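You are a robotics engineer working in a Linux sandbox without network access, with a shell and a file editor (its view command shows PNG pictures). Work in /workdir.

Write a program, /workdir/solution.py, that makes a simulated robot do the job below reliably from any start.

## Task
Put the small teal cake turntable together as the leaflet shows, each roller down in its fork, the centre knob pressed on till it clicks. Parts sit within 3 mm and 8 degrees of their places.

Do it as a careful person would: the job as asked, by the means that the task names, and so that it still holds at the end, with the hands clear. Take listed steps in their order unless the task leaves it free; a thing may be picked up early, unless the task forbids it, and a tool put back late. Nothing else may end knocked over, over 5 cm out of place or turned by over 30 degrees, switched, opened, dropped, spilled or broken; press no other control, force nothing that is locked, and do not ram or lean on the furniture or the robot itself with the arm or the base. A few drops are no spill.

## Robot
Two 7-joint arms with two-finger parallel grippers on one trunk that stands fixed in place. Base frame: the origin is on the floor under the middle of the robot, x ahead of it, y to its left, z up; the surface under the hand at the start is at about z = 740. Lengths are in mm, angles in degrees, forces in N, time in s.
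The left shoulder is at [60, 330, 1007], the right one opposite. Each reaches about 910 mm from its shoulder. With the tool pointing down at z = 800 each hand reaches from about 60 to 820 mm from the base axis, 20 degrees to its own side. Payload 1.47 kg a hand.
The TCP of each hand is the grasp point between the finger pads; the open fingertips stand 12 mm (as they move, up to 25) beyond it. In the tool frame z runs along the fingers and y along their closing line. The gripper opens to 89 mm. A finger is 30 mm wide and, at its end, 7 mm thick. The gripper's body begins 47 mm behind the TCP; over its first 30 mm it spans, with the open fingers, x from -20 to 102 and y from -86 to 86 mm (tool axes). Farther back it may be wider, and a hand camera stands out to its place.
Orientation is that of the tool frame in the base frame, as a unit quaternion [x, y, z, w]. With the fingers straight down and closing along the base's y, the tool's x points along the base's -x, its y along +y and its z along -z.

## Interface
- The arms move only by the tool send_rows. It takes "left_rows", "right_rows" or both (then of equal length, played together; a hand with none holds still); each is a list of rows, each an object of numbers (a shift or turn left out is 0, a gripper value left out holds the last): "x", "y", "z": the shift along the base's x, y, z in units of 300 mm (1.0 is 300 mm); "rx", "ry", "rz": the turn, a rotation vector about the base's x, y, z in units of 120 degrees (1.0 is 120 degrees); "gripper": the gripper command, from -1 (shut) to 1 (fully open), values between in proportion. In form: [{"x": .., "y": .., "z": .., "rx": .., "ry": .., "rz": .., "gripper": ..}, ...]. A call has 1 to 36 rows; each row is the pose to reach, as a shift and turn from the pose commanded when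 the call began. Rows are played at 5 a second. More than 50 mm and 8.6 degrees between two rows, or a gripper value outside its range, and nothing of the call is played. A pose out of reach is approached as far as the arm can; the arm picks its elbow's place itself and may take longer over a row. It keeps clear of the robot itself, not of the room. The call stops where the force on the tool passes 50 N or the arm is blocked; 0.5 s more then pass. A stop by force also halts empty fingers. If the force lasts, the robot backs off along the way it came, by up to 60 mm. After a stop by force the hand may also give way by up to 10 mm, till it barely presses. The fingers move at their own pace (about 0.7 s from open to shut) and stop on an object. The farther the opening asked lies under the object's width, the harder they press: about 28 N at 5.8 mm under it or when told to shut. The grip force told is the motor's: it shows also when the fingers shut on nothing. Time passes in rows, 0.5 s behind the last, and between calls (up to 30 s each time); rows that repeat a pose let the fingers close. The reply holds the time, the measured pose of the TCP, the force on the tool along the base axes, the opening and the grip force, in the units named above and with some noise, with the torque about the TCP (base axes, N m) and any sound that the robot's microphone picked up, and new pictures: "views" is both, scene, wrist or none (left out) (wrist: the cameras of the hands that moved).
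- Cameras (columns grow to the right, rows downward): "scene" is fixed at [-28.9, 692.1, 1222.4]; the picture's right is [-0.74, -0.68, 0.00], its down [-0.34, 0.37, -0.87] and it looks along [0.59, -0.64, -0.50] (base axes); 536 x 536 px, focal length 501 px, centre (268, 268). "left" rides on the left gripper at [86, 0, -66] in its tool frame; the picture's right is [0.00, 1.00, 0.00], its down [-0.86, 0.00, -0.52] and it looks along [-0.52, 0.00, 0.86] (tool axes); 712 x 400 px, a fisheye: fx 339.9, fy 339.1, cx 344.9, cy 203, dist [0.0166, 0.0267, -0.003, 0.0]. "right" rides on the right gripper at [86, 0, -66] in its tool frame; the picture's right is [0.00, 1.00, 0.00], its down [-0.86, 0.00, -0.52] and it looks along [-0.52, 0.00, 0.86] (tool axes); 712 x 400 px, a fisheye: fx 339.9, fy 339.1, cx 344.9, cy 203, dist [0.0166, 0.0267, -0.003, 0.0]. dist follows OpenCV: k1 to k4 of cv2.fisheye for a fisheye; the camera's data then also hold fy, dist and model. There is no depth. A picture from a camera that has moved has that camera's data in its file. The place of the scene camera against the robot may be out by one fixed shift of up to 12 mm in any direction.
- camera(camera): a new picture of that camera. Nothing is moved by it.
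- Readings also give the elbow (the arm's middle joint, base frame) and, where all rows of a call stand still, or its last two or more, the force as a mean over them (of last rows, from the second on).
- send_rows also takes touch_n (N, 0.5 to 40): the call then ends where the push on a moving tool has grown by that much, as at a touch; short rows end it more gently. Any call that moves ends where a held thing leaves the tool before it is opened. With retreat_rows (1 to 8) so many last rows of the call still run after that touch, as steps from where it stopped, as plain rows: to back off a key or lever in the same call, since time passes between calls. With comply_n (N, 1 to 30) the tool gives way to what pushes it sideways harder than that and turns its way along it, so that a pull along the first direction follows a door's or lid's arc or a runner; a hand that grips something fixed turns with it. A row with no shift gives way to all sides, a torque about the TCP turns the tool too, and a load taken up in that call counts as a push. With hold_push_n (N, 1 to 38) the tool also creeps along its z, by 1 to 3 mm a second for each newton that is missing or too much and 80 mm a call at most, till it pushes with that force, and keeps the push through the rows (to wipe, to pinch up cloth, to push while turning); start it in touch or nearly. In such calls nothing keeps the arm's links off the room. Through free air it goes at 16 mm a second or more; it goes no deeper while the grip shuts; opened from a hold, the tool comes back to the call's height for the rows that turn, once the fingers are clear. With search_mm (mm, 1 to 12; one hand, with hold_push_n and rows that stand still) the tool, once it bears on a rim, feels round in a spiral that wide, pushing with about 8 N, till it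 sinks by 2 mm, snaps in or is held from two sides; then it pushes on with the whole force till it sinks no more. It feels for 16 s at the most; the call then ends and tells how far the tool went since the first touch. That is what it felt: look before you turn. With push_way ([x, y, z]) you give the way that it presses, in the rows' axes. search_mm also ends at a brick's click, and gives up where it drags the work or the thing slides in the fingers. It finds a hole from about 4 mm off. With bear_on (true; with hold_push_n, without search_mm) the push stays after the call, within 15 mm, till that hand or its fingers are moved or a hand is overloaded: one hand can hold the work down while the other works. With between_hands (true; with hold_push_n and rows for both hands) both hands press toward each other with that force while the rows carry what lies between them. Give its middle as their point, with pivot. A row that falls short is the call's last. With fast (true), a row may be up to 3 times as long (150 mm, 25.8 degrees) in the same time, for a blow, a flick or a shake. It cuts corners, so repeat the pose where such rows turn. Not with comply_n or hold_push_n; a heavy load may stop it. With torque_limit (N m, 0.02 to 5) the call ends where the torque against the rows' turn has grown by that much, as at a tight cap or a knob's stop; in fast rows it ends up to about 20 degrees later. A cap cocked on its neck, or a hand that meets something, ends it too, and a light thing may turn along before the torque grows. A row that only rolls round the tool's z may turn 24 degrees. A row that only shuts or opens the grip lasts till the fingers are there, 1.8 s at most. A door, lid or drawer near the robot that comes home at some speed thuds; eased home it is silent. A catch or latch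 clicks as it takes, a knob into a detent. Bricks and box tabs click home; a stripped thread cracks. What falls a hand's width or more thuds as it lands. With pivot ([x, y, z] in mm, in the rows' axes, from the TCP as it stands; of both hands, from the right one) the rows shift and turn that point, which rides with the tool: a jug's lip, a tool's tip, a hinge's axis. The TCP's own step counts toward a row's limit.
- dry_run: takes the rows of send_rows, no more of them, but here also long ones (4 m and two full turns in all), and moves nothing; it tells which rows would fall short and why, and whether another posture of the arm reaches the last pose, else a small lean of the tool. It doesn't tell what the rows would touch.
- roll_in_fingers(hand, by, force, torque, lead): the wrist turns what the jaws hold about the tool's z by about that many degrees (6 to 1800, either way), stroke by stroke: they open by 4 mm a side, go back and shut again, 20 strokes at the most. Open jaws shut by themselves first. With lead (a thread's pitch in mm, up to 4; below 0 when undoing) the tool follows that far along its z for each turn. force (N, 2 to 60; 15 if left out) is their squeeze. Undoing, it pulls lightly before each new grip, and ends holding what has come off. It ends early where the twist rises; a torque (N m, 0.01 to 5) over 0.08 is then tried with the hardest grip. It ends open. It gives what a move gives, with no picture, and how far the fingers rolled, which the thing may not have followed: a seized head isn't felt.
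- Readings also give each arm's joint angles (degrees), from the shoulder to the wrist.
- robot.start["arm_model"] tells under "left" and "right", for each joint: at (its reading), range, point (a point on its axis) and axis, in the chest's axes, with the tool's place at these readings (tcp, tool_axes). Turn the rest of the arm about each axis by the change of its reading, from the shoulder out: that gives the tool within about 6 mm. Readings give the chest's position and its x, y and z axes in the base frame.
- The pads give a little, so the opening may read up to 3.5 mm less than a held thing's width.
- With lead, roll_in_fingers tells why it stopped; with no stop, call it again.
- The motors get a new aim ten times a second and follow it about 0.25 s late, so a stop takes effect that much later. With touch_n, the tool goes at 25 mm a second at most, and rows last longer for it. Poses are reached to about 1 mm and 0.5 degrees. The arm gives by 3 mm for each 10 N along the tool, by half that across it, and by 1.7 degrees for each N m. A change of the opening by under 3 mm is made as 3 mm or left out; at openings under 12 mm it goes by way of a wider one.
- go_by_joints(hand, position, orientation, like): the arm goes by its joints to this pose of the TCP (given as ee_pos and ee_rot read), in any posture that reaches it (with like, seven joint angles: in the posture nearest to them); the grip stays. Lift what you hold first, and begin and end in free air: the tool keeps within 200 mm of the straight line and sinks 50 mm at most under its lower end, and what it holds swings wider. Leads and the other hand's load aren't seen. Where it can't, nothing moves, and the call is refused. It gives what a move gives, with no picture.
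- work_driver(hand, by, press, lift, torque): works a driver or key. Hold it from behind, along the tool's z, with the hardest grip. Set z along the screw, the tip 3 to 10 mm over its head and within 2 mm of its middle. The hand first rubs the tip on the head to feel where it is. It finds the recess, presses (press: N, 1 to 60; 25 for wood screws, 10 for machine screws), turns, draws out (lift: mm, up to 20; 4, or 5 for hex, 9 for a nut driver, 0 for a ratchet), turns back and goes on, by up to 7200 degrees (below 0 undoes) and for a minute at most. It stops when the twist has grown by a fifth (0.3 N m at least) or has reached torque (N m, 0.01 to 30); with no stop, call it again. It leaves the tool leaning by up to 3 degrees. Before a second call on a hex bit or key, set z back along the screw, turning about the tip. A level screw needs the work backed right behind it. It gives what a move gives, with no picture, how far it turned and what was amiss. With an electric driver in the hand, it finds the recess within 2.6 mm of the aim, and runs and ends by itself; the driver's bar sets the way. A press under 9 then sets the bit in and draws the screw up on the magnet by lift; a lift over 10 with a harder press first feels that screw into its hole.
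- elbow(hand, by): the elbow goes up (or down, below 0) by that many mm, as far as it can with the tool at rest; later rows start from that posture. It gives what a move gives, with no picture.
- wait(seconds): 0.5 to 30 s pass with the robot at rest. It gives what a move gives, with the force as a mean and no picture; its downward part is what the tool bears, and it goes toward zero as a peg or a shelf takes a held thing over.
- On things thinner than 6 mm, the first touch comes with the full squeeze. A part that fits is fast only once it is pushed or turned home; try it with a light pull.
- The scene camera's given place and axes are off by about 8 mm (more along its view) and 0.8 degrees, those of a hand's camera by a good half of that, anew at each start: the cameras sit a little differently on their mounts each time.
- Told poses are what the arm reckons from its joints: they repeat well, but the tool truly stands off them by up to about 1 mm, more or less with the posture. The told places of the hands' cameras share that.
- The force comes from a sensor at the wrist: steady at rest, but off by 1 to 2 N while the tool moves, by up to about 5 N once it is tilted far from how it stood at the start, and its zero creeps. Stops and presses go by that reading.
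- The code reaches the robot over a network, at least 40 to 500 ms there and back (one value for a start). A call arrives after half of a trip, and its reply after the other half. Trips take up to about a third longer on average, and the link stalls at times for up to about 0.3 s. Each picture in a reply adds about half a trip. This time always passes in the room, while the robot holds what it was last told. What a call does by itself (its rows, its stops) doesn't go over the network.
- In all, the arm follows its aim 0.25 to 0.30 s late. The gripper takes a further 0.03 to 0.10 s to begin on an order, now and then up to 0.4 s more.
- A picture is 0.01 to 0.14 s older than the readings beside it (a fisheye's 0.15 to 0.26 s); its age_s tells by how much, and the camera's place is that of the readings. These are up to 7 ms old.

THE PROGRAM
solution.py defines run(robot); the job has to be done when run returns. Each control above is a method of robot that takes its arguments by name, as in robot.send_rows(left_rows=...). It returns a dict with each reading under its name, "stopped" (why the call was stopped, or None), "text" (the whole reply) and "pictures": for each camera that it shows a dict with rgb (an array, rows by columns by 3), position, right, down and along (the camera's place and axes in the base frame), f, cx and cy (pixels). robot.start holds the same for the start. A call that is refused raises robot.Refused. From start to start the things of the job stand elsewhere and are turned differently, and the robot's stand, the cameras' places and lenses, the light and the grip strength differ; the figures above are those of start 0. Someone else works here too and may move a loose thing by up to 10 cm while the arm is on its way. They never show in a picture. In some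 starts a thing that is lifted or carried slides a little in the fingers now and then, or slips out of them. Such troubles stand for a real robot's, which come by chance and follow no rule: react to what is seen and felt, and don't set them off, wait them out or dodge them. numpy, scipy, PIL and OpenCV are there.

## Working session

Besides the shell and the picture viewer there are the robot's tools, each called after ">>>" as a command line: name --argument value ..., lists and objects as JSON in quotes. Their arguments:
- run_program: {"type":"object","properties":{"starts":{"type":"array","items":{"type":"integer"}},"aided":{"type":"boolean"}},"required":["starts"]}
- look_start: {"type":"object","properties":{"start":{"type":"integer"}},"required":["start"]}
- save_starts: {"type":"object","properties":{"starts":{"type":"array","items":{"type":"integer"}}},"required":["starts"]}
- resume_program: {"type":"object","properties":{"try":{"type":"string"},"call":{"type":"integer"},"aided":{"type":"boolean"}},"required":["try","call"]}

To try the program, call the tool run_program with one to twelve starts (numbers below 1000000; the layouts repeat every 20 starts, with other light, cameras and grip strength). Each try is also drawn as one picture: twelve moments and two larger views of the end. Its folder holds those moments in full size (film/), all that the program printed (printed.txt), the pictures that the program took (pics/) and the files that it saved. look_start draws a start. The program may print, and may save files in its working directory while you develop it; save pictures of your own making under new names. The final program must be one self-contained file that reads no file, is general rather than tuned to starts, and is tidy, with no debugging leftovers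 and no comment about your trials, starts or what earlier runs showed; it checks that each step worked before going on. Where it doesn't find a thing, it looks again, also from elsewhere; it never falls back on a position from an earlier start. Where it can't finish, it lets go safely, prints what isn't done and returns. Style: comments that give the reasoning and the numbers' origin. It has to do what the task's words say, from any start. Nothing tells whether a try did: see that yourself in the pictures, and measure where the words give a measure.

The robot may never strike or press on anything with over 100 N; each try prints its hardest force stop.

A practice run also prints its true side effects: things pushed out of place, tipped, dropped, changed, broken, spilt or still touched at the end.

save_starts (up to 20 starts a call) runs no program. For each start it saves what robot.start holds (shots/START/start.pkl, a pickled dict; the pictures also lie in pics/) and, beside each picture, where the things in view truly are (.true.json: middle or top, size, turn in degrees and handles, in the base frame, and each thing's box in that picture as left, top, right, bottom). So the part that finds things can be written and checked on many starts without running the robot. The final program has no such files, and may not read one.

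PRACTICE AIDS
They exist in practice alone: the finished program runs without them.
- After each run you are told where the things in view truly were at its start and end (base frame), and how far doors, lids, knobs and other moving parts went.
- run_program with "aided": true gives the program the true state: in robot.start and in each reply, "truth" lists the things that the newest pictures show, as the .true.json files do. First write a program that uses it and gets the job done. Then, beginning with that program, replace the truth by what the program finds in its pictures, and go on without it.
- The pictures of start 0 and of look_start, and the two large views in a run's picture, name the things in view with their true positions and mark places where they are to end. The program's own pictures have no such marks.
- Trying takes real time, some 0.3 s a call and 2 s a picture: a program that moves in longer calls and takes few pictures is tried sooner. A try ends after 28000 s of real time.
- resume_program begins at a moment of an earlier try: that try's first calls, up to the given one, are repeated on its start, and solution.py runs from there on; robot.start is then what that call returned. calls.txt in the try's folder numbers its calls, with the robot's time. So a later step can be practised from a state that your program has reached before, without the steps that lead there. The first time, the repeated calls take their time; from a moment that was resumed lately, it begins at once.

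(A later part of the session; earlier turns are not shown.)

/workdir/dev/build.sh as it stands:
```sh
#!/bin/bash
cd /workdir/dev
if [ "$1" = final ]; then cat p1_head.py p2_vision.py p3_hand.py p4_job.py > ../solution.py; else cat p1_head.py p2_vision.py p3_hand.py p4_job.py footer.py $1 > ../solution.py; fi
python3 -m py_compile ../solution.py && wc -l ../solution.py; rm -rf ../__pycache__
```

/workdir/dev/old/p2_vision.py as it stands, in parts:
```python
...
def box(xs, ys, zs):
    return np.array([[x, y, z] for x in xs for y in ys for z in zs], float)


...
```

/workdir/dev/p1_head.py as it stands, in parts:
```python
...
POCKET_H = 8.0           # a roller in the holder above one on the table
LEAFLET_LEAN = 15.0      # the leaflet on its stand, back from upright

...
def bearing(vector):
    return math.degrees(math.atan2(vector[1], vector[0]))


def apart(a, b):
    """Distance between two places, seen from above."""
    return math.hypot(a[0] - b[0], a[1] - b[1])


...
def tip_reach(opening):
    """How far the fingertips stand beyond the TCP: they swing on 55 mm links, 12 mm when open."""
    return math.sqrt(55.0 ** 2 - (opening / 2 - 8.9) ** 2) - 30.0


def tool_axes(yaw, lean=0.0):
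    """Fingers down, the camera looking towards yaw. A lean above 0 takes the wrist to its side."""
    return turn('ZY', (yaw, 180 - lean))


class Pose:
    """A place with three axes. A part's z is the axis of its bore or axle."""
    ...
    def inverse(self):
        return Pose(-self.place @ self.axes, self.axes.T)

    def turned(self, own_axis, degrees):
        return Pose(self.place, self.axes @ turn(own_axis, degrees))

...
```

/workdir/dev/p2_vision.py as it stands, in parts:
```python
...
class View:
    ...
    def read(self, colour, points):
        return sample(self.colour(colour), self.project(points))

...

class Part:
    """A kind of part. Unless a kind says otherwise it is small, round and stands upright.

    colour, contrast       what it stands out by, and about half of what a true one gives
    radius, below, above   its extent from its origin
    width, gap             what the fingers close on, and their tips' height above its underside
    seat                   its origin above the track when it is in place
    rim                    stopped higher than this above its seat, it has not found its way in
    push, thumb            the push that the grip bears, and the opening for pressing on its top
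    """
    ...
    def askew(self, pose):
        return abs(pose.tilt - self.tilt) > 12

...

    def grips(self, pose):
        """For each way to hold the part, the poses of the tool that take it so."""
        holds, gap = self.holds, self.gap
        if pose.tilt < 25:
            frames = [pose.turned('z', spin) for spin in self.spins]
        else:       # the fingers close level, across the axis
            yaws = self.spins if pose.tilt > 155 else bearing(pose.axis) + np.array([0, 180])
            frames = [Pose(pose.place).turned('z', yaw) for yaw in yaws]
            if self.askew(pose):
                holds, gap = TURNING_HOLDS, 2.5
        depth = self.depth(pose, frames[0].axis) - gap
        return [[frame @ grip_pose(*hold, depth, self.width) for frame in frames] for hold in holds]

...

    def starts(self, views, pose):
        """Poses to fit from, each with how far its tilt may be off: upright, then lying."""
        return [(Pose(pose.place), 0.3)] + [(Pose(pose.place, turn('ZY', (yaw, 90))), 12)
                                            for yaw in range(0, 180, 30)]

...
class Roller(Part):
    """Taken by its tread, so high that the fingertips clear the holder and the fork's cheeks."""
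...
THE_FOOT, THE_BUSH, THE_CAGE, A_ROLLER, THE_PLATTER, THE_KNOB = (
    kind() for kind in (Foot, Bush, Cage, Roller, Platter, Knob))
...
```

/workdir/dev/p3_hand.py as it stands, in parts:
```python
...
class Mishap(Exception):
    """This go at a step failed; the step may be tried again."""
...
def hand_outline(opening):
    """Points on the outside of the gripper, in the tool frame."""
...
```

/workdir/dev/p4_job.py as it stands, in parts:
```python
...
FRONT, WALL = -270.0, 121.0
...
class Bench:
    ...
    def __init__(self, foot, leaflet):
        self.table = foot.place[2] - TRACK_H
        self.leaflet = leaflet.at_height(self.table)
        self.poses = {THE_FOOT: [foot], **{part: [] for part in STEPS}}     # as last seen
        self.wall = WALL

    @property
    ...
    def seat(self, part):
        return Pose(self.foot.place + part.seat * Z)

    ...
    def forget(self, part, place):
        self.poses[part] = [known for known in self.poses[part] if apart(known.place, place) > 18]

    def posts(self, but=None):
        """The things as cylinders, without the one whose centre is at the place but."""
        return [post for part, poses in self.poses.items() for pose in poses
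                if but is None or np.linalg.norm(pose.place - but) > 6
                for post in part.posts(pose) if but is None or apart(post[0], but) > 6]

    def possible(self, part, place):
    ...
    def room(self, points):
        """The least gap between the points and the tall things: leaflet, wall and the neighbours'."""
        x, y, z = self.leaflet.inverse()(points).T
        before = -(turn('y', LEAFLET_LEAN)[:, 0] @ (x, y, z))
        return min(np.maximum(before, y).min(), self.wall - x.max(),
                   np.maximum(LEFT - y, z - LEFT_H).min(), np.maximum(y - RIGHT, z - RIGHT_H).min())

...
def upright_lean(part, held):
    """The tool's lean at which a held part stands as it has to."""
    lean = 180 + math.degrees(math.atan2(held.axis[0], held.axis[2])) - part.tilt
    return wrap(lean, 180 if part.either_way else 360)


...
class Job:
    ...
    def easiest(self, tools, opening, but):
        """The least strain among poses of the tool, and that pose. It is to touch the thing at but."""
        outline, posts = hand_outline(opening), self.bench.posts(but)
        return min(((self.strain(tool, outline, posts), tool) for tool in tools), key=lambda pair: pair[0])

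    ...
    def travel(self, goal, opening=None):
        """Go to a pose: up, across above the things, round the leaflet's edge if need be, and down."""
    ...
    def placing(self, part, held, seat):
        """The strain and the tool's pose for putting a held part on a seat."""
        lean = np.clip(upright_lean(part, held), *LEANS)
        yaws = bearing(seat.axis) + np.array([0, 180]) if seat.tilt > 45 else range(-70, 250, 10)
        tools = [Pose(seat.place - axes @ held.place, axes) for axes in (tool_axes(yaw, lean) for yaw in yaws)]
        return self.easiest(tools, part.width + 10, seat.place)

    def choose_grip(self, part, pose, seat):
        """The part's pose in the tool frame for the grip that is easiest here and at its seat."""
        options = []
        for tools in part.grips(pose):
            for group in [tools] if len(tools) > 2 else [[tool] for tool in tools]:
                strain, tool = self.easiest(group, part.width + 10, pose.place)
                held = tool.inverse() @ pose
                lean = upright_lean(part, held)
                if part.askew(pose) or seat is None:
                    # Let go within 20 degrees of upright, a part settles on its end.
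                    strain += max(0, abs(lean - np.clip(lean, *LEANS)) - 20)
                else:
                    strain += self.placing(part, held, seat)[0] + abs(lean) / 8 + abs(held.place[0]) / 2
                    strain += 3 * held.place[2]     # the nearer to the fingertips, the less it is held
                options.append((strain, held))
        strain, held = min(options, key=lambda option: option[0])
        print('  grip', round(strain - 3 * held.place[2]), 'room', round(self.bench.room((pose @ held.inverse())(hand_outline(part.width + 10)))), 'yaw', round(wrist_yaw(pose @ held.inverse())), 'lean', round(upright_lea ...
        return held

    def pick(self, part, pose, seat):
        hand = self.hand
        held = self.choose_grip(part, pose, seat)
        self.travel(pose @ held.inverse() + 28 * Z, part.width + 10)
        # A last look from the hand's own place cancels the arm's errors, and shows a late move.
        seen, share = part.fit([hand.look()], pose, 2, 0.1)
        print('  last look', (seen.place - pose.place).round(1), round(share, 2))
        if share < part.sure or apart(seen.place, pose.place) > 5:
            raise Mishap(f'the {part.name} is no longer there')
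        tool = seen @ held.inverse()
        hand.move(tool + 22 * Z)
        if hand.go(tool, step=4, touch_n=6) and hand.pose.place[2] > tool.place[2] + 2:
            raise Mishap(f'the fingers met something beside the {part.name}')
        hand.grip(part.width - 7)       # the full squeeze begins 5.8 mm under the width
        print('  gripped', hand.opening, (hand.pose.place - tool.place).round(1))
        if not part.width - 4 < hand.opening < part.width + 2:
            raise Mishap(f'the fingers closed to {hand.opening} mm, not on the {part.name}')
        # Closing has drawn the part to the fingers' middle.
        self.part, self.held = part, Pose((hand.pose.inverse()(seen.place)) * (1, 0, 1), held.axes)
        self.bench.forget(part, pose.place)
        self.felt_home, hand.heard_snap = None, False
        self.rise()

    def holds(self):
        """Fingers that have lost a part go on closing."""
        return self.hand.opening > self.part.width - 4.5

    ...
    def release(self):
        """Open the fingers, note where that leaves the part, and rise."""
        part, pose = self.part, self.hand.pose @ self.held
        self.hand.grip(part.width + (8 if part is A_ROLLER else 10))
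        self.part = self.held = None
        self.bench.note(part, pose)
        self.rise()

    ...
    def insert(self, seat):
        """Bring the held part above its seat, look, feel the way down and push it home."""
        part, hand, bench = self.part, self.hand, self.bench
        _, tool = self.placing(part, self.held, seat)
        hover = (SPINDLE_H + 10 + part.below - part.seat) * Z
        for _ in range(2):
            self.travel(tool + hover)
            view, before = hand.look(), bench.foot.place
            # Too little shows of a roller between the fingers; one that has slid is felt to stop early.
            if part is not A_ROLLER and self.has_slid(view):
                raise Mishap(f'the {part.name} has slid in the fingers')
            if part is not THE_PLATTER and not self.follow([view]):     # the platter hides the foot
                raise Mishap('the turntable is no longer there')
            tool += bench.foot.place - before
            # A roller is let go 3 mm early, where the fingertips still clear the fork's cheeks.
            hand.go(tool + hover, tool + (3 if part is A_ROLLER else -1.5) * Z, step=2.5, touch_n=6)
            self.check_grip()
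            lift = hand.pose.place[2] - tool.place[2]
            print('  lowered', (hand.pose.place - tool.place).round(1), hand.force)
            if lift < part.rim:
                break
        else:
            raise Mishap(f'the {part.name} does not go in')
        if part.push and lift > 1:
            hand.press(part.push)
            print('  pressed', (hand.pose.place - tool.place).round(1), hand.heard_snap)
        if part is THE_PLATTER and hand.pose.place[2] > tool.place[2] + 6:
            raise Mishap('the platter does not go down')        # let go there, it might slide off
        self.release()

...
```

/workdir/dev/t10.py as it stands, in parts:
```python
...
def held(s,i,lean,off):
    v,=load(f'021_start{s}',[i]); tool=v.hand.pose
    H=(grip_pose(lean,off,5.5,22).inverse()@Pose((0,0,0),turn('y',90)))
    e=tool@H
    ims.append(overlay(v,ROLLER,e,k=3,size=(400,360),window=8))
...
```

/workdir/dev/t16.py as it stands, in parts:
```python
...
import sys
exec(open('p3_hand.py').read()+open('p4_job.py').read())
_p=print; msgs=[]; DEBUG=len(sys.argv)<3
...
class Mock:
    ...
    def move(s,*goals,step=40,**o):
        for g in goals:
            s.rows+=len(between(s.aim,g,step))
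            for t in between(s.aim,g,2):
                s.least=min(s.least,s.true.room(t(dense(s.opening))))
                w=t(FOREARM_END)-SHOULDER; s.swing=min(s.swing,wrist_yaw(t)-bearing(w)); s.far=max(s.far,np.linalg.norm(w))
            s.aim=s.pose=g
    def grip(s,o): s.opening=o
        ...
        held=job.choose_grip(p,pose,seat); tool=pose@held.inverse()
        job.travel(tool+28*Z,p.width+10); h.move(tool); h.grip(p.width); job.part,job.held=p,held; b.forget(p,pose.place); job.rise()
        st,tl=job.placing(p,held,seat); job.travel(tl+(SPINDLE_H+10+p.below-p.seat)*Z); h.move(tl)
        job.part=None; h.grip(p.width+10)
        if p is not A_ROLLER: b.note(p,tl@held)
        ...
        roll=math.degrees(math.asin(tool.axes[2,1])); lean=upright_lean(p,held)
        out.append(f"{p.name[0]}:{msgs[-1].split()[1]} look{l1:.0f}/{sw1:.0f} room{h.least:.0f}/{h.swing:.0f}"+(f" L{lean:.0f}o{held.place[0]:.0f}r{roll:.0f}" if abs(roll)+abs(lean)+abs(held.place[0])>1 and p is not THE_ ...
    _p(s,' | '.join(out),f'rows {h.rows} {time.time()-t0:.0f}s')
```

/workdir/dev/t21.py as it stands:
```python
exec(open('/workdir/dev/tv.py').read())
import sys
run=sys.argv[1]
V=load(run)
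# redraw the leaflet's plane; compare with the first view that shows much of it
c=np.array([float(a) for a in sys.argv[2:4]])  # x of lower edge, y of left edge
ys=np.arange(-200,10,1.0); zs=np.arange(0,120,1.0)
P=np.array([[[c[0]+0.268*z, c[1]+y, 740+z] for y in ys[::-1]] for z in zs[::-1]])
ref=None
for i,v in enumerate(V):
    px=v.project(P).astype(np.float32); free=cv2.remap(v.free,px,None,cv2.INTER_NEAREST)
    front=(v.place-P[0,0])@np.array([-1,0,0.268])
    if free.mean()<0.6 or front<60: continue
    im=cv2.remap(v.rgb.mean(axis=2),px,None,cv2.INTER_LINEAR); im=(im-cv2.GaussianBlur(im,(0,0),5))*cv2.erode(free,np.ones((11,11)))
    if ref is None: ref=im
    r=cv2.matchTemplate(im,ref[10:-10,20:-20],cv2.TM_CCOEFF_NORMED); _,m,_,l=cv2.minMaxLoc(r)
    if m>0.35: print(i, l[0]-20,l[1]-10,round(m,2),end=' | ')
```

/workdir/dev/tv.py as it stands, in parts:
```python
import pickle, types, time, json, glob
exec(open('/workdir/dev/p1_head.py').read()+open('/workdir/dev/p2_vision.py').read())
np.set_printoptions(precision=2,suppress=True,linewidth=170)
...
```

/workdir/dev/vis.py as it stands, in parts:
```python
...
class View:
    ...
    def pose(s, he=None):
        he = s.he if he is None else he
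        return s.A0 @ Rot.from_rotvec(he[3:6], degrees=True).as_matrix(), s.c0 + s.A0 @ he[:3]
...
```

View /workdir/dev/a.png

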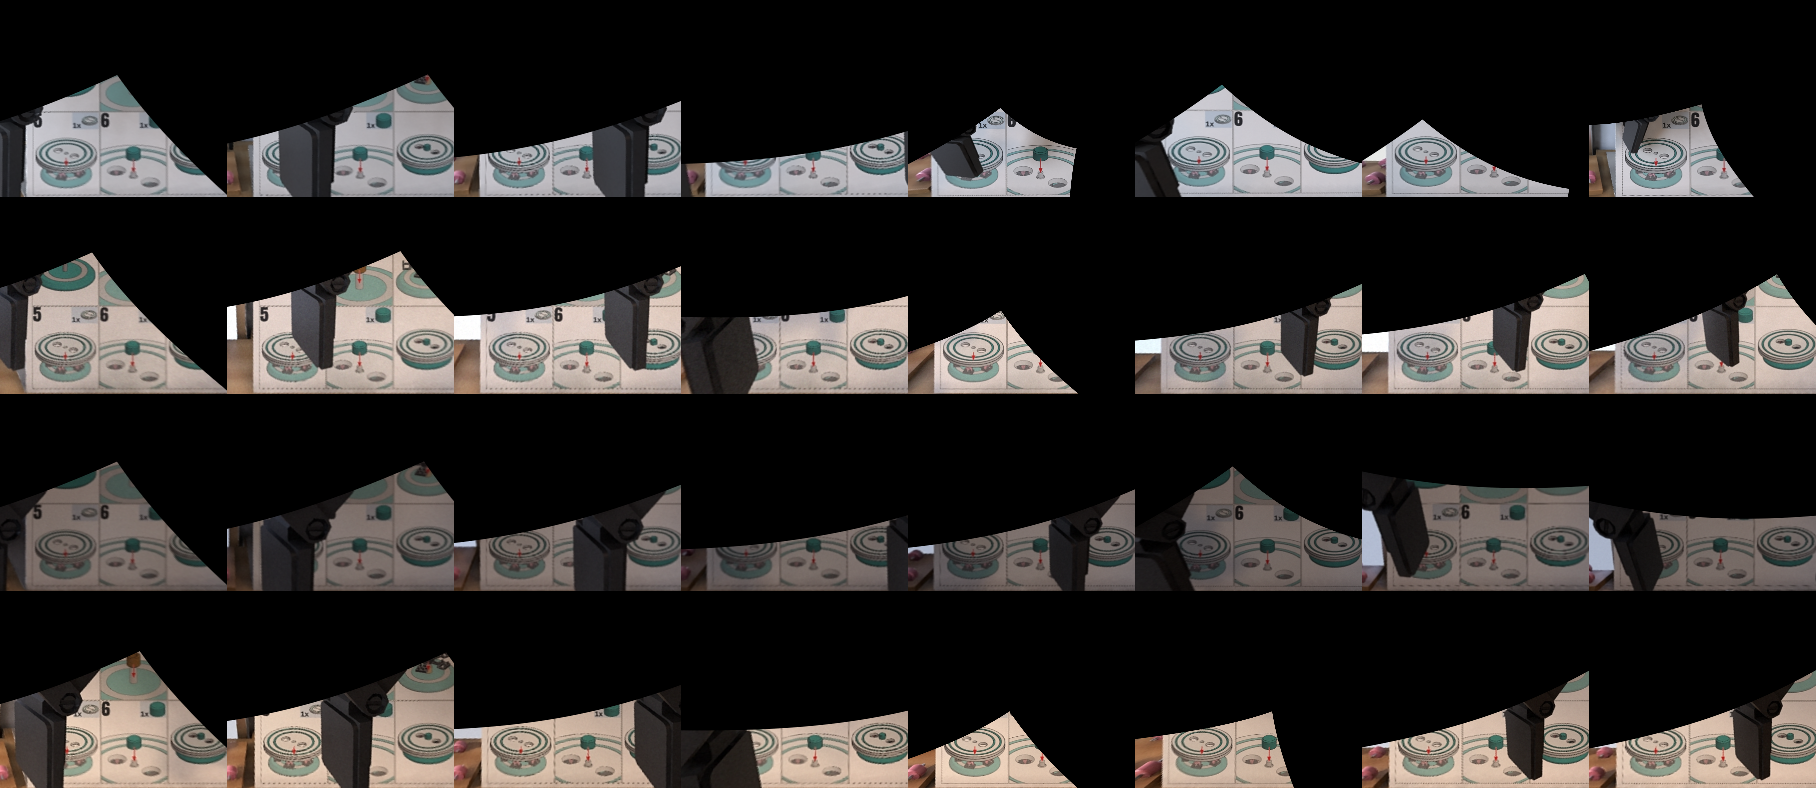

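```bash
cd /workdir/dev; python3 - <<'E'
s=open('p1_head.py').read()
s=s.replace("LEAFLET_LEAN = 15.0      # the leaflet on its stand, back from upright","LEAFLET_LEAN = 20.0      # the leaflet leans back by this much\nSTAND_H = 8.0            # its lower edge above the table")
open('p1_head.py','w').write(s)
s=open('p4_job.py').read()
s=s.replace("@ (x, y, z))","@ (x, y, z - STAND_H))")
open('p4_job.py','w').write(s)
E
sed -i 's/0\.268/0.364/g' t21.py
cd ..; python3 dev/t21.py 023_start16 631 257 | cut -c1-900; echo; cd dev
(python3 t16.py 0 1 2 3 4 5 6 7 8 9 > /tmp/a.txt &  python3 t16.py 10 11 12 13 14 15 16 17 18 19 > /tmp/b.txt; wait); cat /tmp/a.txt /tmp/b.txt | sed 's/look[0-9]*\/-*[0-9]* //g'
```

```text
0 0 0 1.0 | 10 -1 0 0.61 | 39 -1 -2 0.76 | 44 -2 -2 0.63 | 50 1 0 0.72 | 54 2 -4 0.75 | 56 4 -4 0.59 | 86 1 -3 0.59 | 89 2 -3 0.76 | 92 2 -3 0.73 | 93 2 -3 0.79 | 96 3 -4 0.6 | 97 3 -4 0.75 | 107 5 -1 0.78 | 109 0 -3 0.69 | 116 3 0 0.63 | 118 3 0 0.58 | 121 2 -1 0.83 | 122 3 -1 0.79 | 125 2 -1 0.72 | 126 3 0 0.64 | 129 1 -2 0.7 | 130 3 -2 0.62 | 134 4 -1 0.8 | 135 0 -3 0.66 | 146 2 -3 0.73 | 147 3 -3 0.61 | 148 2 -2 0.78 | 158 2 -2 0.73 | 159 1 -2 0.75 | 163 4 -1 0.8 | 165 0 -3 0.69 | 171 3 -3 0.8 | 174 2 -3 0.82 | 175 4 -4 0.61 | 177 3 -4 0.76 | 189 5 -1 0.78 | 191 1 -3 0.69 | 198 2 -1 0.58 | 200 2 0 0.55 | 203 1 -2 0.81 | 204 2 -1 0.77 | 207 1 -2 0.67 | 208 2 -2 0.68 | 211 0 -3 0.67 | 212 1 -2 0.61 | 216 3 -3 0.77 | 217 0 -3 0.69 | 228 2 -3 0.72 | 229 3 -4 0.58 | 230 2 -3 0.73 | 240 1 -3 0.73 | 241 1 -3 0.77 | 245 3 -2 0.8 | 247 0 -3 0.68 | 253 2 -3 0.78 | 256 2 -3 0.82 | 257 3 -4 0.61

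0 b:0 room99/58 | c:0 room72/52 | r:6 room23/39 | r:7 room26/99 | r:10 room22/0 | r:6 room36/87 | r:16 room32/-6 | p:12 room55/60 | k:2 room99/53 rows 741 3s
1 b:0 room81/52 | c:8 room15/32 L18o8r0 | r:10 room12/3 L0o0r-7 | r:8 room25/0 | r:13 room11/3 L10o6r0 | r:13 room43/-4 | r:21 room13/-3 L10o6r0 | p:16 room36/57 | k:0 room92/53 rows 734 3s
2 b:0 room13/21 | c:5 room29/28 L10o6r0 | r:6 room42/3 | r:13 room26/-2 | r:15 room23/1 L25o8r0 | r:17 room14/-7 | r:21 room18/-7 L18o8r0 | p:14 room19/10 | k:4 room99/45 L0o-7r0 rows 730 3s
3 b:0 room99/52 | c:0 room44/51 | r:17 room12/-2 L25o8r-0 | r:16 room28/-8 | r:42 room7/-11 L10o8r-7 | r:8 room13/61 L0o7r0 | r:24 room11/-13 L10o6r-0 | p:11 room30/56 | k:0 room99/55 rows 733 2s
4 b:0 room13/26 | c:0 room36/55 | r:16 room11/-1 L10o6r0 | r:15 room40/-6 | r:22 room11/-4 L18o8r0 | r:14 room9/53 L-12o-7r-0 | r:29 room24/-12 L25o8r0 | p:12 room55/62 | k:0 room99/51 rows 730 3s
5 b:0 room79/54 | c:0 room18/56 | r:9 room16/-0 | r:13 room14/99 L0o7r0 | r:21 room12/-6 L10o6r-0 | r:8 room12/99 | r:21 room17/-14 L10o6r-0 | p:20 room33/-1 | k:0 room90/53 rows 743 3s
6 b:2 room55/53 | c:0 room79/56 | r:7 room19/43 | r:32 room9/-15 L0o0r7 | r:14 room9/84 L0o7r0 | r:56 room15/-31 L18o8r-0 | r:43 room17/-25 L0o0r7 | p:11 room34/62 | k:1 room99/48 rows 760 3s
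7 b:0 room88/57 | c:0 room18/50 | r:13 room38/-0 | r:15 room35/-7 | r:23 room25/-4 L25o8r0 | r:22 room17/-12 | r:26 room17/-13 L18o8r0 | p:11 room23/59 | k:3 room42/58 rows 762 3s
8 b:0 room99/58 | c:0 room82/56 | r:11 room15/49 L0o7r-0 | r:4 room28/11 | r:4 room12/12 | r:9 room35/5 | r:4 room25/6 | p:12 room54/46 | k:0 room90/57 rows 729 2s
9 b:0 room99/53 | c:0 room39/53 | r:9 room18/5 | r:10 room25/-1 | r:20 room12/2 L10o6r0 | r:9 room16/33 L0o7r-0 | r:18 room15/-7 L10o6r0 | p:12 room63/64 | k:1 room15/23 rows 756 3s
10 b:0 room30/55 | c:1 room11/55 | r:12 room10/95 | r:11 room8/73 | r:27 room11/-12 L0o-7r0 | r:33 room12/-20 L10o6r0 | r:15 room8/96 L0o7r-0 | p:12 room55/47 | k:0 room99/52 rows 794 3s
11 b:0 room99/51 | c:1 room14/59 | r:6 room12/17 | r:7 room13/99 | r:16 room13/-0 L0o-7r0 | r:5 room13/69 | r:20 room21/-7 L10o6r0 | p:12 room43/56 | k:0 room12/59 rows 790 3s
12 b:0 room93/55 | c:0 room26/57 | r:15 room9/46 | r:8 room14/64 L0o7r0 | r:21 room16/-7 L10o6r-0 | r:30 room13/-14 L10o6r-0 | r:11 room18/99 L-12o-7r0 | p:16 room48/64 | k:0 room24/57 rows 816 3s
13 b:0 room95/60 | c:0 room50/57 | r:9 room17/21 L25o8r0 | r:5 room39/10 | r:9 room11/9 L0o-7r0 | r:6 room29/87 | r:8 room15/4 | p:12 room32/58 | k:0 room92/55 rows 736 2s
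14 b:0 room99/52 | c:0 room14/56 | r:18 room8/3 | r:8 room12/62 L0o7r0 | r:15 room12/1 L10o6r0 | r:14 room12/99 L0o7r0 | r:24 room12/-6 L10o6r0 | p:16 room57/62 | k:0 room99/55 rows 815 3s
15 b:0 room99/55 | c:0 room52/58 | r:6 room22/7 | r:6 room22/26 | r:7 room17/4 | r:9 room29/99 | r:9 room22/-3 | p:12 room43/51 | k:0 room99/51 rows 740 3s
16 b:0 room35/53 | c:0 room48/51 | r:102 room-1/11 L25o8r0 | r:6 room24/5 | r:31 room7/1 L18o8r0 | r:9 room29/-0 | r:15 room22/1 L18o8r0 | p:11 room70/56 | k:0 room95/57 rows 746 3s
17 b:0 room32/58 | c:0 room52/29 | r:14 room16/4 L25o8r-0 | r:10 room31/-2 | r:24 room8/1 L18o8r-0 | r:14 room37/-7 | r:23 room23/-6 L25o8r-0 | p:12 room59/63 | k:1 room99/54 rows 721 3s
18 b:0 room92/58 | c:0 room90/59 | r:11 room37/0 | r:14 room30/-5 | r:18 room19/-3 L18o8r0 | r:23 room19/-10 | r:25 room22/-12 L25o8r0 | p:15 room24/57 | k:5 room38/53 L0o7r0 rows 711 2s
19 b:0 room13/52 | c:0 room76/58 | r:10 room15/32 | r:5 room27/66 | r:18 room10/-5 L0o0r-7 | r:5 room26/42 | r:17 room23/-8 | p:23 room60/-4 | k:0 room99/58 rows 748 2s
```

```bash
cd /workdir/dev; cp p2_vision.py old/p2_v024.py; cp p4_job.py old/p4_v024.py; python3 - <<'E'
def sub(s,a,b,n=1):
    assert s.count(a)==n,(a,s.count(a)); return s.replace(a,b)
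s=open('p2_vision.py').read()
s=sub(s,'''    def grips(self, pose):
        """For each way''','''    def width_in(self, held):
        """Between the fingers, given its pose in the tool frame."""
        return self.width

    def grips(self, pose):
        """For each way''')
s=sub(s,'''    def starts(self, views, pose):
        """On its tread, or tipped''','''    def width_in(self, held):
        return self.below + self.above if by_faces(held) else self.width

    def grips(self, pose):
        """Where its tread can't be reached, it is taken by its faces, just above the axle."""
        frames = [Pose(pose.place).turned('z', bearing(pose.axis) + yaw) for yaw in (90, 270)]
        by_its_faces = [[frame @ Pose((0, 0, 0), tool_axes(0, lean)) @ Pose((-offset, 0, -tip_reach(12) - 4.5))
                         for frame in frames] for lean, offset in ((0, 0), (-45, -4))]
        return super().grips(pose) + ([] if self.askew(pose) else by_its_faces)

    def starts(self, views, pose):
        """On its tread, or tipped''')
s=sub(s,'''class Part:
''','''def by_faces(held):
    """Whether the fingers close along a held part's axis."""
    return abs(held.axis[1]) > 0.9


class Part:
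''')
open('p2_vision.py','w').write(s)
s=open('p4_job.py').read()
s=sub(s,'''    lean = 180 + math''','''    if by_faces(held):
        return 0.0
    lean = 180 + math''')
s=sub(s,'''        yaws = bearing(seat.axis) + np.array([0, 180]) if seat.tilt > 45 else range(-70, 250, 10)
''','''        yaws = range(-70, 250, 10)
        if seat.tilt > 45:
            yaws = bearing(seat.axis) + 90 * by_faces(held) + np.array([0, 180])
''')
s=sub(s,"return self.easiest(tools, part.width + 10, seat.place)","return self.easiest(tools, part.width_in(held) + 10, seat.place)")
s=sub(s,"strain, tool = self.easiest(group, part.width + 10, pose.place)","strain, tool = self.easiest(group, part.width_in(group[0].inverse() @ pose) + 10, pose.place)")
s=sub(s,"(hand_outline(part.width + 10))","(hand_outline(part.width_in(held) + 10))")
s=sub(s,'''        self.travel(pose @ held.inverse() + 28 * Z, part.width + 10)
''','''        width = part.width_in(held)
        self.travel(pose @ held.inverse() + 28 * Z, width + 10)
''')
s=sub(s,'''            raise Mishap(f'the fingers met something beside the {part.name}')
        hand.grip(part.width - 7) ''','''            self.bench.felt.extend(hand.pose(box((0,), (-width / 2 - 9, width / 2 + 9), (tip_reach(width),))))
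            raise Mishap(f'the fingers met something beside the {part.name}')
        hand.grip(width - 7)      ''')
s=sub(s,"if not part.width - 4 < hand.opening < part.width + 2:","if not width - 4 < hand.opening < width + 2:")
s=sub(s,"        self.bench.forget(part, pose.place)\n","        self.bench.forget(part, pose.place)\n        self.bench.felt.clear()\n")
s=sub(s,"return self.hand.opening > self.part.width - 4.5","return self.hand.opening > self.part.width_in(self.held) - 4.5")
s=sub(s,"self.hand.grip(part.width + (8 if part is A_ROLLER else 10))","self.hand.grip(part.width_in(self.held) + (8 if part is A_ROLLER else 10))")
s=sub(s,"        self.wall = WALL\n","        self.felt = []      # where the fingertips were stopped by something\n        self.wall = WALL\n")
s=sub(s,'''        return [post for part, poses in self.poses.items() for pose in poses
                if but is None or np.linalg.norm(pose.place - but) > 6
                for post in part.posts(pose) if but is None or apart(post[0], but) > 6]
''','''        posts = [post for part, poses in self.poses.items() for pose in poses
                 if but is None or np.linalg.norm(pose.place - but) > 6
                 for post in part.posts(pose) if but is None or apart(post[0], but) > 6]
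        return posts + [(place, 4.0, place[2]) for place in self.felt]
''')
s=sub(s,'''        for _ in range(2):
            self.travel(tool + hover)
''','''        # A roller that is 2 mm off along its axle lands on the posts, so both ways are tried.
        for shift in (0, 2, -4) if part is A_ROLLER else (0, 0):
            tool += shift * seat.axis
            self.travel(tool + hover)
''')
open('p4_job.py','w').write(s)
s=open('t16.py').read()
s=s.replace("job.travel(tool+28*Z,p.width+10); h.move(tool); h.grip(p.width)","job.travel(tool+28*Z,p.width_in(held)+10); h.move(tool); h.grip(p.width_in(held))").replace("h.grip(p.width+10)","h.grip(p.width_in(held)+10)")
s=s.replace("+(f' far","+('F' if by_faces(held) else '')+(f' far")
open('t16.py','w').write(s)
E
(python3 t16.py 0 1 2 3 4 5 6 7 8 9 > /tmp/a.txt &  python3 t16.py 10 11 12 13 14 15 16 17 18 19 > /tmp/b.txt; wait); cat /tmp/a.txt /tmp/b.txt | sed 's/look[0-9]*\/-*[0-9]* //g; s/ b:.*| c:[^|]*|//; s/| p:.*//'
```

```text
0 r:6 room23/39 | r:7 room26/99 | r:10 room22/0 | r:6 room36/87 | r:16 room32/-6 
1 r:10 room12/3 L0o0r-7 | r:8 room25/0 | r:13 room11/3 L10o6r0 | r:13 room43/-4 | r:21 room13/-3 L10o6r0 
2 r:6 room42/3 | r:13 room26/-2 | r:15 room23/1 L25o8r0 | r:17 room14/-7 | r:21 room18/-7 L18o8r0 
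3 r:17 room12/-2 L25o8r-0 | r:16 room28/-8 | r:42 room7/-11 L10o8r-7 | r:8 room13/61 L0o7r0 | r:24 room11/-13 L10o6r-0 
4 r:16 room11/-1 L10o6r0 | r:15 room40/-6 | r:22 room11/-4 L18o8r0 | r:14 room9/53 L-12o-7r-0 | r:29 room24/-12 L25o8r0 
5 r:9 room16/-0 | r:13 room14/99 L0o7r0 | r:21 room12/-6 L10o6r-0 | r:8 room12/99 | r:21 room17/-14 L10o6r-0 
6 r:7 room19/43 | r:32 room9/-15 L0o0r7 | r:14 room9/84 L0o7r0 | r:56 room15/-31 L18o8r-0 | r:4 room15/54F 
7 r:13 room38/-0 | r:15 room35/-7 | r:23 room25/-4 L25o8r0 | r:22 room17/-12 | r:26 room17/-13 L18o8r0 
8 r:11 room15/49 L0o7r-0 | r:4 room28/11 | r:4 room12/12 | r:9 room35/5 | r:4 room25/6 
9 r:9 room18/5 | r:10 room25/-1 | r:20 room12/2 L10o6r0 | r:9 room16/33 L0o7r-0 | r:18 room15/-7 L10o6r0 
10 r:12 room10/95 | r:11 room8/73 | r:27 room11/-12 L0o-7r0 | r:33 room12/-20 L10o6r0 | r:15 room8/96 L0o7r-0 
11 r:6 room12/17 | r:7 room13/99 | r:16 room13/-0 L0o-7r0 | r:5 room13/69 | r:20 room21/-7 L10o6r0 
12 r:15 room9/46 | r:8 room14/64 L0o7r0 | r:21 room16/-7 L10o6r-0 | r:30 room13/-14 L10o6r-0 | r:11 room18/99 L-12o-7r0 
13 r:9 room17/21 L25o8r0 | r:5 room39/10 | r:9 room11/9 L0o-7r0 | r:6 room29/87 | r:8 room15/4 
14 r:18 room8/3 | r:8 room12/62 L0o7r0 | r:15 room12/1 L10o6r0 | r:14 room12/99 L0o7r0 | r:24 room12/-6 L10o6r0 
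15 r:6 room22/7 | r:6 room22/26 | r:7 room17/4 | r:9 room29/99 | r:9 room22/-3 
16 r:4 room20/11 L0o-4r0F | r:6 room24/5 | r:31 room7/1 L18o8r0 | r:9 room29/-0 | r:15 room22/1 L18o8r0 
17 r:14 room16/4 L25o8r-0 | r:10 room31/-2 | r:24 room8/1 L18o8r-0 | r:14 room37/-7 | r:23 room23/-6 L25o8r-0 
18 r:11 room37/0 | r:14 room30/-5 | r:18 room19/-3 L18o8r0 | r:23 room19/-10 | r:25 room22/-12 L25o8r0 
19 r:10 room15/32 | r:5 room27/66 | r:18 room10/-5 L0o0r-7 | r:5 room26/42 | r:17 room23/-8 
```

```bash
cd /workdir/dev; cat > ex23.py <<'E'

# ---- experiment: face grips for all rollers that have room for it
_choose, _grips = Job.choose_grip, Roller.grips
def choose_grip(job, part, pose, seat):
    if part is A_ROLLER and not part.askew(pose) and job.bench.wall - job.bench.leaflet.inverse()(pose.place)[0] > 72:
        Roller.grips = lambda self, pose: _grips(self, pose)[-2:]
    try: return _choose(job, part, pose, seat)
    finally: Roller.grips = _grips
Job.choose_grip = choose_grip
E
./build.sh ex23.py
```

```text
1422 ../solution.py
```

>>> run_program --starts '[36,28]'

```text
start 36: the program ran to its end; ended at 698 s after 350 calls; force stops 0; side effects: none; picture: runs/025_start36/film.png
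truly, at the start (base frame, mm): turntable foot middle [447.0, 112.0, 771.0], turned 89.0 degrees; bronze bush middle [565.0, 169.0, 749.0], turned 144.0 degrees; roller cage middle [513.0, -102.0, 749.0], turned 138.0 degrees; turntable roller middle [647.0, 406.0, 759.0], turned -83.0 degrees; turntable roller middle [653.0, 352.0, 759.0], turned -83.0 degrees; turntable roller middle [660.0, 298.0, 759.0], turned -83.0 degrees; turntable roller middle [708.0, 386.0, 759.0], turned -83.0 degrees; turntable roller middle [714.0, 332.0, 759.0], turned -83.0 degrees; small platter middle [485.0, 328.0, 749.0], turned 72.0 degrees; centre knob middle [378.0, -62.0, 747.0], turned -156.0 degrees; cocoa tin middle [382.0, 630.0, 804.0], turned -90.0 degrees; roller holder middle [682.0, 356.0, 746.0], turned -83.0 degrees; silicone seal middle [545.0, -279.0, 784.0], turned -90.0 degrees; turntable leaflet middle [706.0, 49.0, 883.0], turned -89.0 degrees; nozzle holder middle [545.0, -315.0, 762.0], turned -90.0 degrees; choc spread jar middle [622.0, 680.0, 796.0], turned -90.0 degrees
truly, at the end (base frame, mm): turntable foot middle [447.0, 112.0, 771.0], turned 89.0 degrees; roller cage middle [446.0, 112.0, 769.0], turned 156.0 degrees; small platter middle [447.0, 111.0, 782.0], turned -40.0 degrees; centre knob middle [447.0, 112.0, 800.0], turned -135.0 degrees; cocoa tin middle [382.0, 630.0, 804.0], turned -90.0 degrees; finger grip middle [415.0, -480.0, 753.0], turned -90.0 degrees; nozzle ring middle [435.0, -360.0, 751.0], turned -90.0 degrees; roller holder middle [682.0, 356.0, 746.0], turned -83.0 degrees; star nozzle middle [545.0, -349.0, 774.0], turned -90.0 degrees; syringe stand middle [540.0, -480.0, 772.0], turned -90.0 degrees; silicone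 seal middle [545.0, -279.0, 784.0], turned -90.0 degrees; choc spread jar middle [622.0, 680.0, 796.0], turned -90.0 degrees; nozzle holder middle [545.0, -315.0, 762.0], turned -90.0 degrees; birthday candle middle [446.0, 778.0, 788.0], turned -90.0 degrees; cake pillar middle [498.0, 792.0, 798.0], turned -90.0 degrees; syringe leaflet middle [719.0, -480.0, 883.0], turned -90.0 degrees
Trying again, as stopped in row 6 (left hand): the held thing left the tool; the commanded pose is now the measured one.
knob stuck 664
The turntable is together.

start 28: the program ran to its end; ended at 600 s after 359 calls; force stops 0; side effects: none; picture: runs/025_start28/film.png
truly, at the start (base frame, mm): turntable foot middle [504.0, 123.0, 771.0], turned -4.0 degrees; bronze bush middle [411.0, 3.0, 749.0], turned -55.0 degrees; roller cage middle [534.0, -50.0, 749.0], turned 83.0 degrees; turntable roller middle [621.0, 404.0, 759.0], turned -77.0 degrees; turntable roller middle [633.0, 352.0, 759.0], turned -77.0 degrees; turntable roller middle [645.0, 299.0, 759.0], turned -77.0 degrees; turntable roller middle [683.0, 391.0, 759.0], turned -77.0 degrees; turntable roller middle [696.0, 339.0, 759.0], turned -77.0 degrees; small platter middle [448.0, 354.0, 749.0], turned 64.0 degrees; centre knob middle [391.0, -84.0, 747.0], turned -18.0 degrees; cocoa tin middle [382.0, 580.0, 804.0], turned -90.0 degrees; choc spread jar middle [622.0, 630.0, 796.0], turned -90.0 degrees; birthday candle middle [446.0, 728.0, 788.0], turned -90.0 degrees; cake pillar middle [498.0, 742.0, 798.0], turned -90.0 degrees; birthday candle middle [446.0, 774.0, 788.0], turned -90.0 degrees; turntable leaflet middle [719.0, 25.0, 883.0], turned -90.0 degrees
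truly, at the end (base frame, mm): turntable foot middle [505.0, 123.0, 771.0], turned -4.0 degrees; roller cage middle [505.0, 124.0, 769.0], turned 94.0 degrees; small platter middle [504.0, 122.0, 782.0], turned -40.0 degrees; centre knob middle [505.0, 123.0, 800.0], turned 2.0 degrees; cocoa tin middle [382.0, 580.0, 804.0], turned -90.0 degrees; nozzle ring middle [435.0, -410.0, 751.0], turned -90.0 degrees; roller holder middle [661.0, 359.0, 746.0], turned -77.0 degrees; finger grip middle [415.0, -530.0, 753.0], turned -90.0 degrees; choc spread jar middle [622.0, 630.0, 796.0], turned -90.0 degrees; star nozzle middle [545.0, -399.0, 774.0], turned -90.0 degrees; silicone seal middle [545.0, -329.0, 784.0], turned -90.0 degrees; nozzle holder middle [545.0, -365.0, 762.0], turned -90.0 degrees; syringe stand middle [540.0, -530.0, 772.0], turned -90.0 degrees
Trying again, as stopped in row 8 (left hand): the held thing left the tool; the commanded pose is now the measured one.
Trying again, as stopped in row 2 (left hand): the held thing left the tool; the commanded pose is now the measured one.
knob stuck 570
The turntable is together.
```

```bash
cd /workdir; for r in 025_start36 025_start28; do echo == $r; grep '##' runs/$r/log.txt | grep -v -e 'in fork' -e 'follow' -e 'on spindle' | cut -c1-150; done
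```

```text
== 025_start36
## calibrated [ 3.04 -0.39 10.43  0.22  0.2  -0.15] [447.5 111.3 760.3 tilt 0 to 0 yaw -0] 0.88
## bush  68
##   found bush [566.5 168.9 749.5 tilt 0 to 169 yaw -0]
##   grip 0 room 37 yaw 40 lean 0 [ 0.   0.  18.5]
##   last look [0.5 0.4 0. ] 0.95
##   gripped 21.1 [ 0.4  0.  -0.2]
##   hold [ 0.1 -0.   1.9] 3.3 0.88 1.0
##   lowered [-0.5  0.3  2.2] [ 0.2 -0.1  1. ]
##   pressed [ 0.2  0.2 -2.7] False
## cage  128
##   found cage [514.5 -103.9 749.0 tilt 0 to 24 yaw 66]
##   grip 0 room 46 yaw 16 lean 0 [-0.   0.  22.2]
##   last look [0.1 0.3 0.1] 0.83
##   gripped 35.8 [ 0.3 -0.1  0. ]
## Trying again, as stopped in row 6 (left hand): the held thing left the tool; the commanded pose is now the measured one.
## cage  173
##   found cage [510.4 -74.3 749.0 tilt 0 to 82 yaw -1]
##   grip 0 room 38 yaw 79 lean 0 [ 0.  -0.  22.2]
##   last look [0.1 0.4 0.1] 0.75
##   gripped 35.8 [ 0.   0.3 -0.1]
##   hold [ 0.3 -0.2 -0.8] 0.2 0.87 0.87
##   lowered [-0.2 -0.6 16.3] [-0.8 -0.1  0.5]
##   pressed [-0.2 -0.1 -1.7] False
## roller  242
##   found roller [660.3 298.0 759.0 tilt 90 to 6 yaw 6]
##   grip 6 room 27 yaw 96 lean 0 [-4.   0.  29.4]
##   last look [-0.1  0.2  0. ] 0.98
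##   gripped 12.2 [-0.5  0.4 -0.2]
##   lowered [0.1 0.3 2.9] [ 0.1 -0.6  0.4]
## roller  299
##   found roller [654.4 351.8 759.0 tilt 90 to 6 yaw 6]
##   grip 4 room 28 yaw 96 lean 0 [-4.   0.  29.4]
##   last look [-0.2 -0.1  0. ] 0.98
##   gripped 12.2 [-0.2 -0.5  0.3]
##   lowered [-0.1 -0.1  3.4] [-0.2 -0.6  0.7]
## roller  356
##   found roller [714.5 331.9 759.0 tilt 90 to 8 yaw 8]
##   grip 44 room 4 yaw 8 lean 18 [ 8.   0.  21.5]
##   last look [ 1.8 -0.2  0. ] 0.78
##   gripped 22.1 [-0.4  0.4  0.6]
##   lowered [ 0.3  0.  15.4] [ 0.6 -0.2  0.8]
##   lowered [-0.4  0.1  2.4] [ 0.3 -0.6  0.2]
## roller  424
##   found roller [647.7 405.6 759.0 tilt 90 to 5 yaw 5]
##   grip 6 room 39 yaw 95 lean 0 [ 0.   0.  29.4]
##   last look [-0.2  0.3  0. ] 0.97
##   gripped 12.2 [ 0.8 -0.1  0.4]
##   lowered [0. 0. 3.] [ 0.1 -0.5 -0.2]
## roller  482
##   found roller [709.2 385.4 759.0 tilt 90 to 7 yaw 7]
##   grip 18 room 26 yaw 7 lean 25 [ 8.   0.  22.2]
##   last look [ 0.6  0.2 -0. ] 0.78
##   gripped 22.1 [ 0.2  0.3 -0. ]
##   lowered [ 0.   0.5 15.1] [ 0.  -0.7  0. ]
##   lowered [ 0.1 -0.3 15.6] [ 0.8 -0.3  0.2]
##   lowered [ 0.5 -0.3  3.1] [ 0.4 -0.6 -0.1]
## platter  556
##   found platter [486.4 327.9 758.0 tilt 0 to 88 yaw -18]
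##   grip 15 room 111 yaw 162 lean -35 [-13.7   0.   19.8]
##   last look [0.  0.1 0.1] 0.92
##   gripped 33.9 [-0.4  0.2  1.2]
##   hold [ 0.1 -0.6 -0.1] 0.2 0.93 0.93
##   lowered [-0.   0.1  0.2] [-1.2  0.1  2.7]
## knob  611
##   found knob [378.7 -62.1 747.5 tilt 0 to 156 yaw -0]
##   grip 0 room 96 yaw 10 lean 0 [ 0.   0.  20.5]
##   last look [ 0.7  0.  -0. ] 0.95
##   gripped 21.8 [-0.4 -0.3  0.6]
##   hold [-1.6 -0.6  1.3] 1.4 1.0 1.0
##   lowered [0.4 0.5 1.7] [0.7 0.1 0.5]
## knob stuck 664
##   thumb 0.8 True
## The turntable is together.
## cpu 24
== 025_start28
## calibrated [ 6.08  1.77 -2.77 -0.28  0.29 -0.48] [504.8 122.2 760.1 tilt 0 to 0 yaw -0] 0.82
## bush  61
##   found bush [411.3 2.6 749.3 tilt 0 to 173 yaw -0]
##   grip 0 room 180 yaw 20 lean 0 [ 0.   0.  18.5]
##   last look [-0.1  0.2 -0. ] 0.9
##   gripped 21.2 [0.2 0.  0.1]
##   hold [-0.9  0.1  0.6] 4.9 0.92 0.92
##   lowered [ 0.  -0.5 -0.4] [-1.1  1.   2.8]
## cage  106
##   found cage [533.9 -51.6 748.8 tilt 0 to 152 yaw 11]
##   grip 0 room 85 yaw 21 lean 0 [-0.   0.  22.2]
##   last look [-0.   0.2 -0. ] 0.72
##   gripped 36.0 [-0.1  0.3 -0.1]
## Trying again, as stopped in row 8 (left hand): the held thing left the tool; the commanded pose is now the measured one.
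## cage  143
##   found cage [517.8 14.1 761.6 tilt 12 to -95 yaw 15]
##   grip 0 room 87 yaw 84 lean 0 [ 0.   0.  22.2]
##   last look [-0.   0.  -0.1] 0.76
##   gripped 36.0 [ 0.4 -0.1  0.3]
## Trying again, as stopped in row 2 (left hand): the held thing left the tool; the commanded pose is now the measured one.
## cage  188
##   found cage [517.6 13.9 761.1 tilt 12 to -92 yaw 16]
##   grip 3 room 109 yaw -15 lean 0 [-0.   0.  22.2]
##   last look [-0.3  0.1  0. ] 0.75
##   gripped 35.1 [ 0.2  0.4 -0. ]
##   hold [-0.1  0.4 -0.5] 0.3 0.84 0.85
##   lowered [ 0.1 -0.7 14.4] [-0.3  0.   0. ]
##   pressed [-0.  -0.7 -0.3] False
## roller  237
##   found roller [646.2 299.1 758.8 tilt 90 to 15 yaw 15]
##   grip 6 room 40 yaw 105 lean 0 [-4.   0.  29.4]
##   last look [-0.  -0.5  0. ] 0.84
##   gripped 11.9 [ 0.2  0.1 -0.4]
##   lowered [0.2 0.1 2.6] [ 0.1 -0.5 -0.5]
## roller  286
##   found roller [633.5 351.2 758.8 tilt 90 to 16 yaw 16]
##   grip 3 room 17 yaw 106 lean 0 [ 0.   0.  29.4]
##   last look [-0.1  0.2  0. ] 1.0
##   gripped 11.9 [ 0.5 -0.6  0.3]
##   lowered [-0.3 -0.2  3.2] [ 0.4 -1.  -0.8]
## roller  330
##   found roller [695.7 338.4 758.8 tilt 90 to 11 yaw 11]
##   grip 5 room 23 yaw 101 lean 0 [-4.   0.  29.4]
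##   last look [ 0.8 -0.3  0. ] 0.79
##   gripped 11.9 [0.1 0.2 0.3]
##   lowered [0.2 0.1 3.5] [ 0.2 -0.8 -0.8]
## roller  379
##   found roller [621.6 403.8 758.8 tilt 90 to 12 yaw 12]
##   grip 6 room 61 yaw 102 lean 0 [ 0.   0.  29.4]
##   last look [-0.1  0.   0. ] 0.98
##   gripped 12.5 [ 0.1 -0.6 -0.1]
##   lowered [-0.3 -0.1  2.5] [ 0.1 -1.3 -1. ]
## roller  426
##   found roller [683.5 390.3 758.8 tilt 90 to 10 yaw 10]
##   grip 2 room 25 yaw 100 lean 0 [ 0.   0.  29.4]
##   last look [0.5 0.7 0. ] 0.72
##   gripped 11.9 [ 0.4 -0.3  0.1]
##   lowered [ 0.6 -0.1  3.2] [ 0.2 -0.8 -0.9]
## platter  473
##   found platter [448.6 353.6 757.8 tilt 0 to -24 yaw -26]
##   grip 14 room 75 yaw 154 lean -35 [-13.7   0.   19.8]
##   last look [0.4 0.1 0.1] 0.91
##   gripped 33.9 [0.7 0.1 1.8]
##   hold [ 1.2 -0.  -0.4] 0.2 0.94 0.93
##   lowered [0.4 0.3 0.3] [-0.2 -0.2  1.3]
## knob  526
##   found knob [391.3 -84.0 747.3 tilt 0 to 144 yaw -0]
##   grip 0 room 91 yaw 10 lean 0 [ 0.   0.  20.5]
##   last look [-0.1  0.1 -0. ] 0.81
##   gripped 22.0 [ 0.1 -0.1 -0.3]
##   hold [-1.6 -0.4  1.8] 6.0 0.97 0.97
##   lowered [ 0.3 -0.1  2. ] [ 1.1 -0.4 -0.2]
## knob stuck 570
##   thumb 0.8 True
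## The turntable is together.
## cpu 24
```

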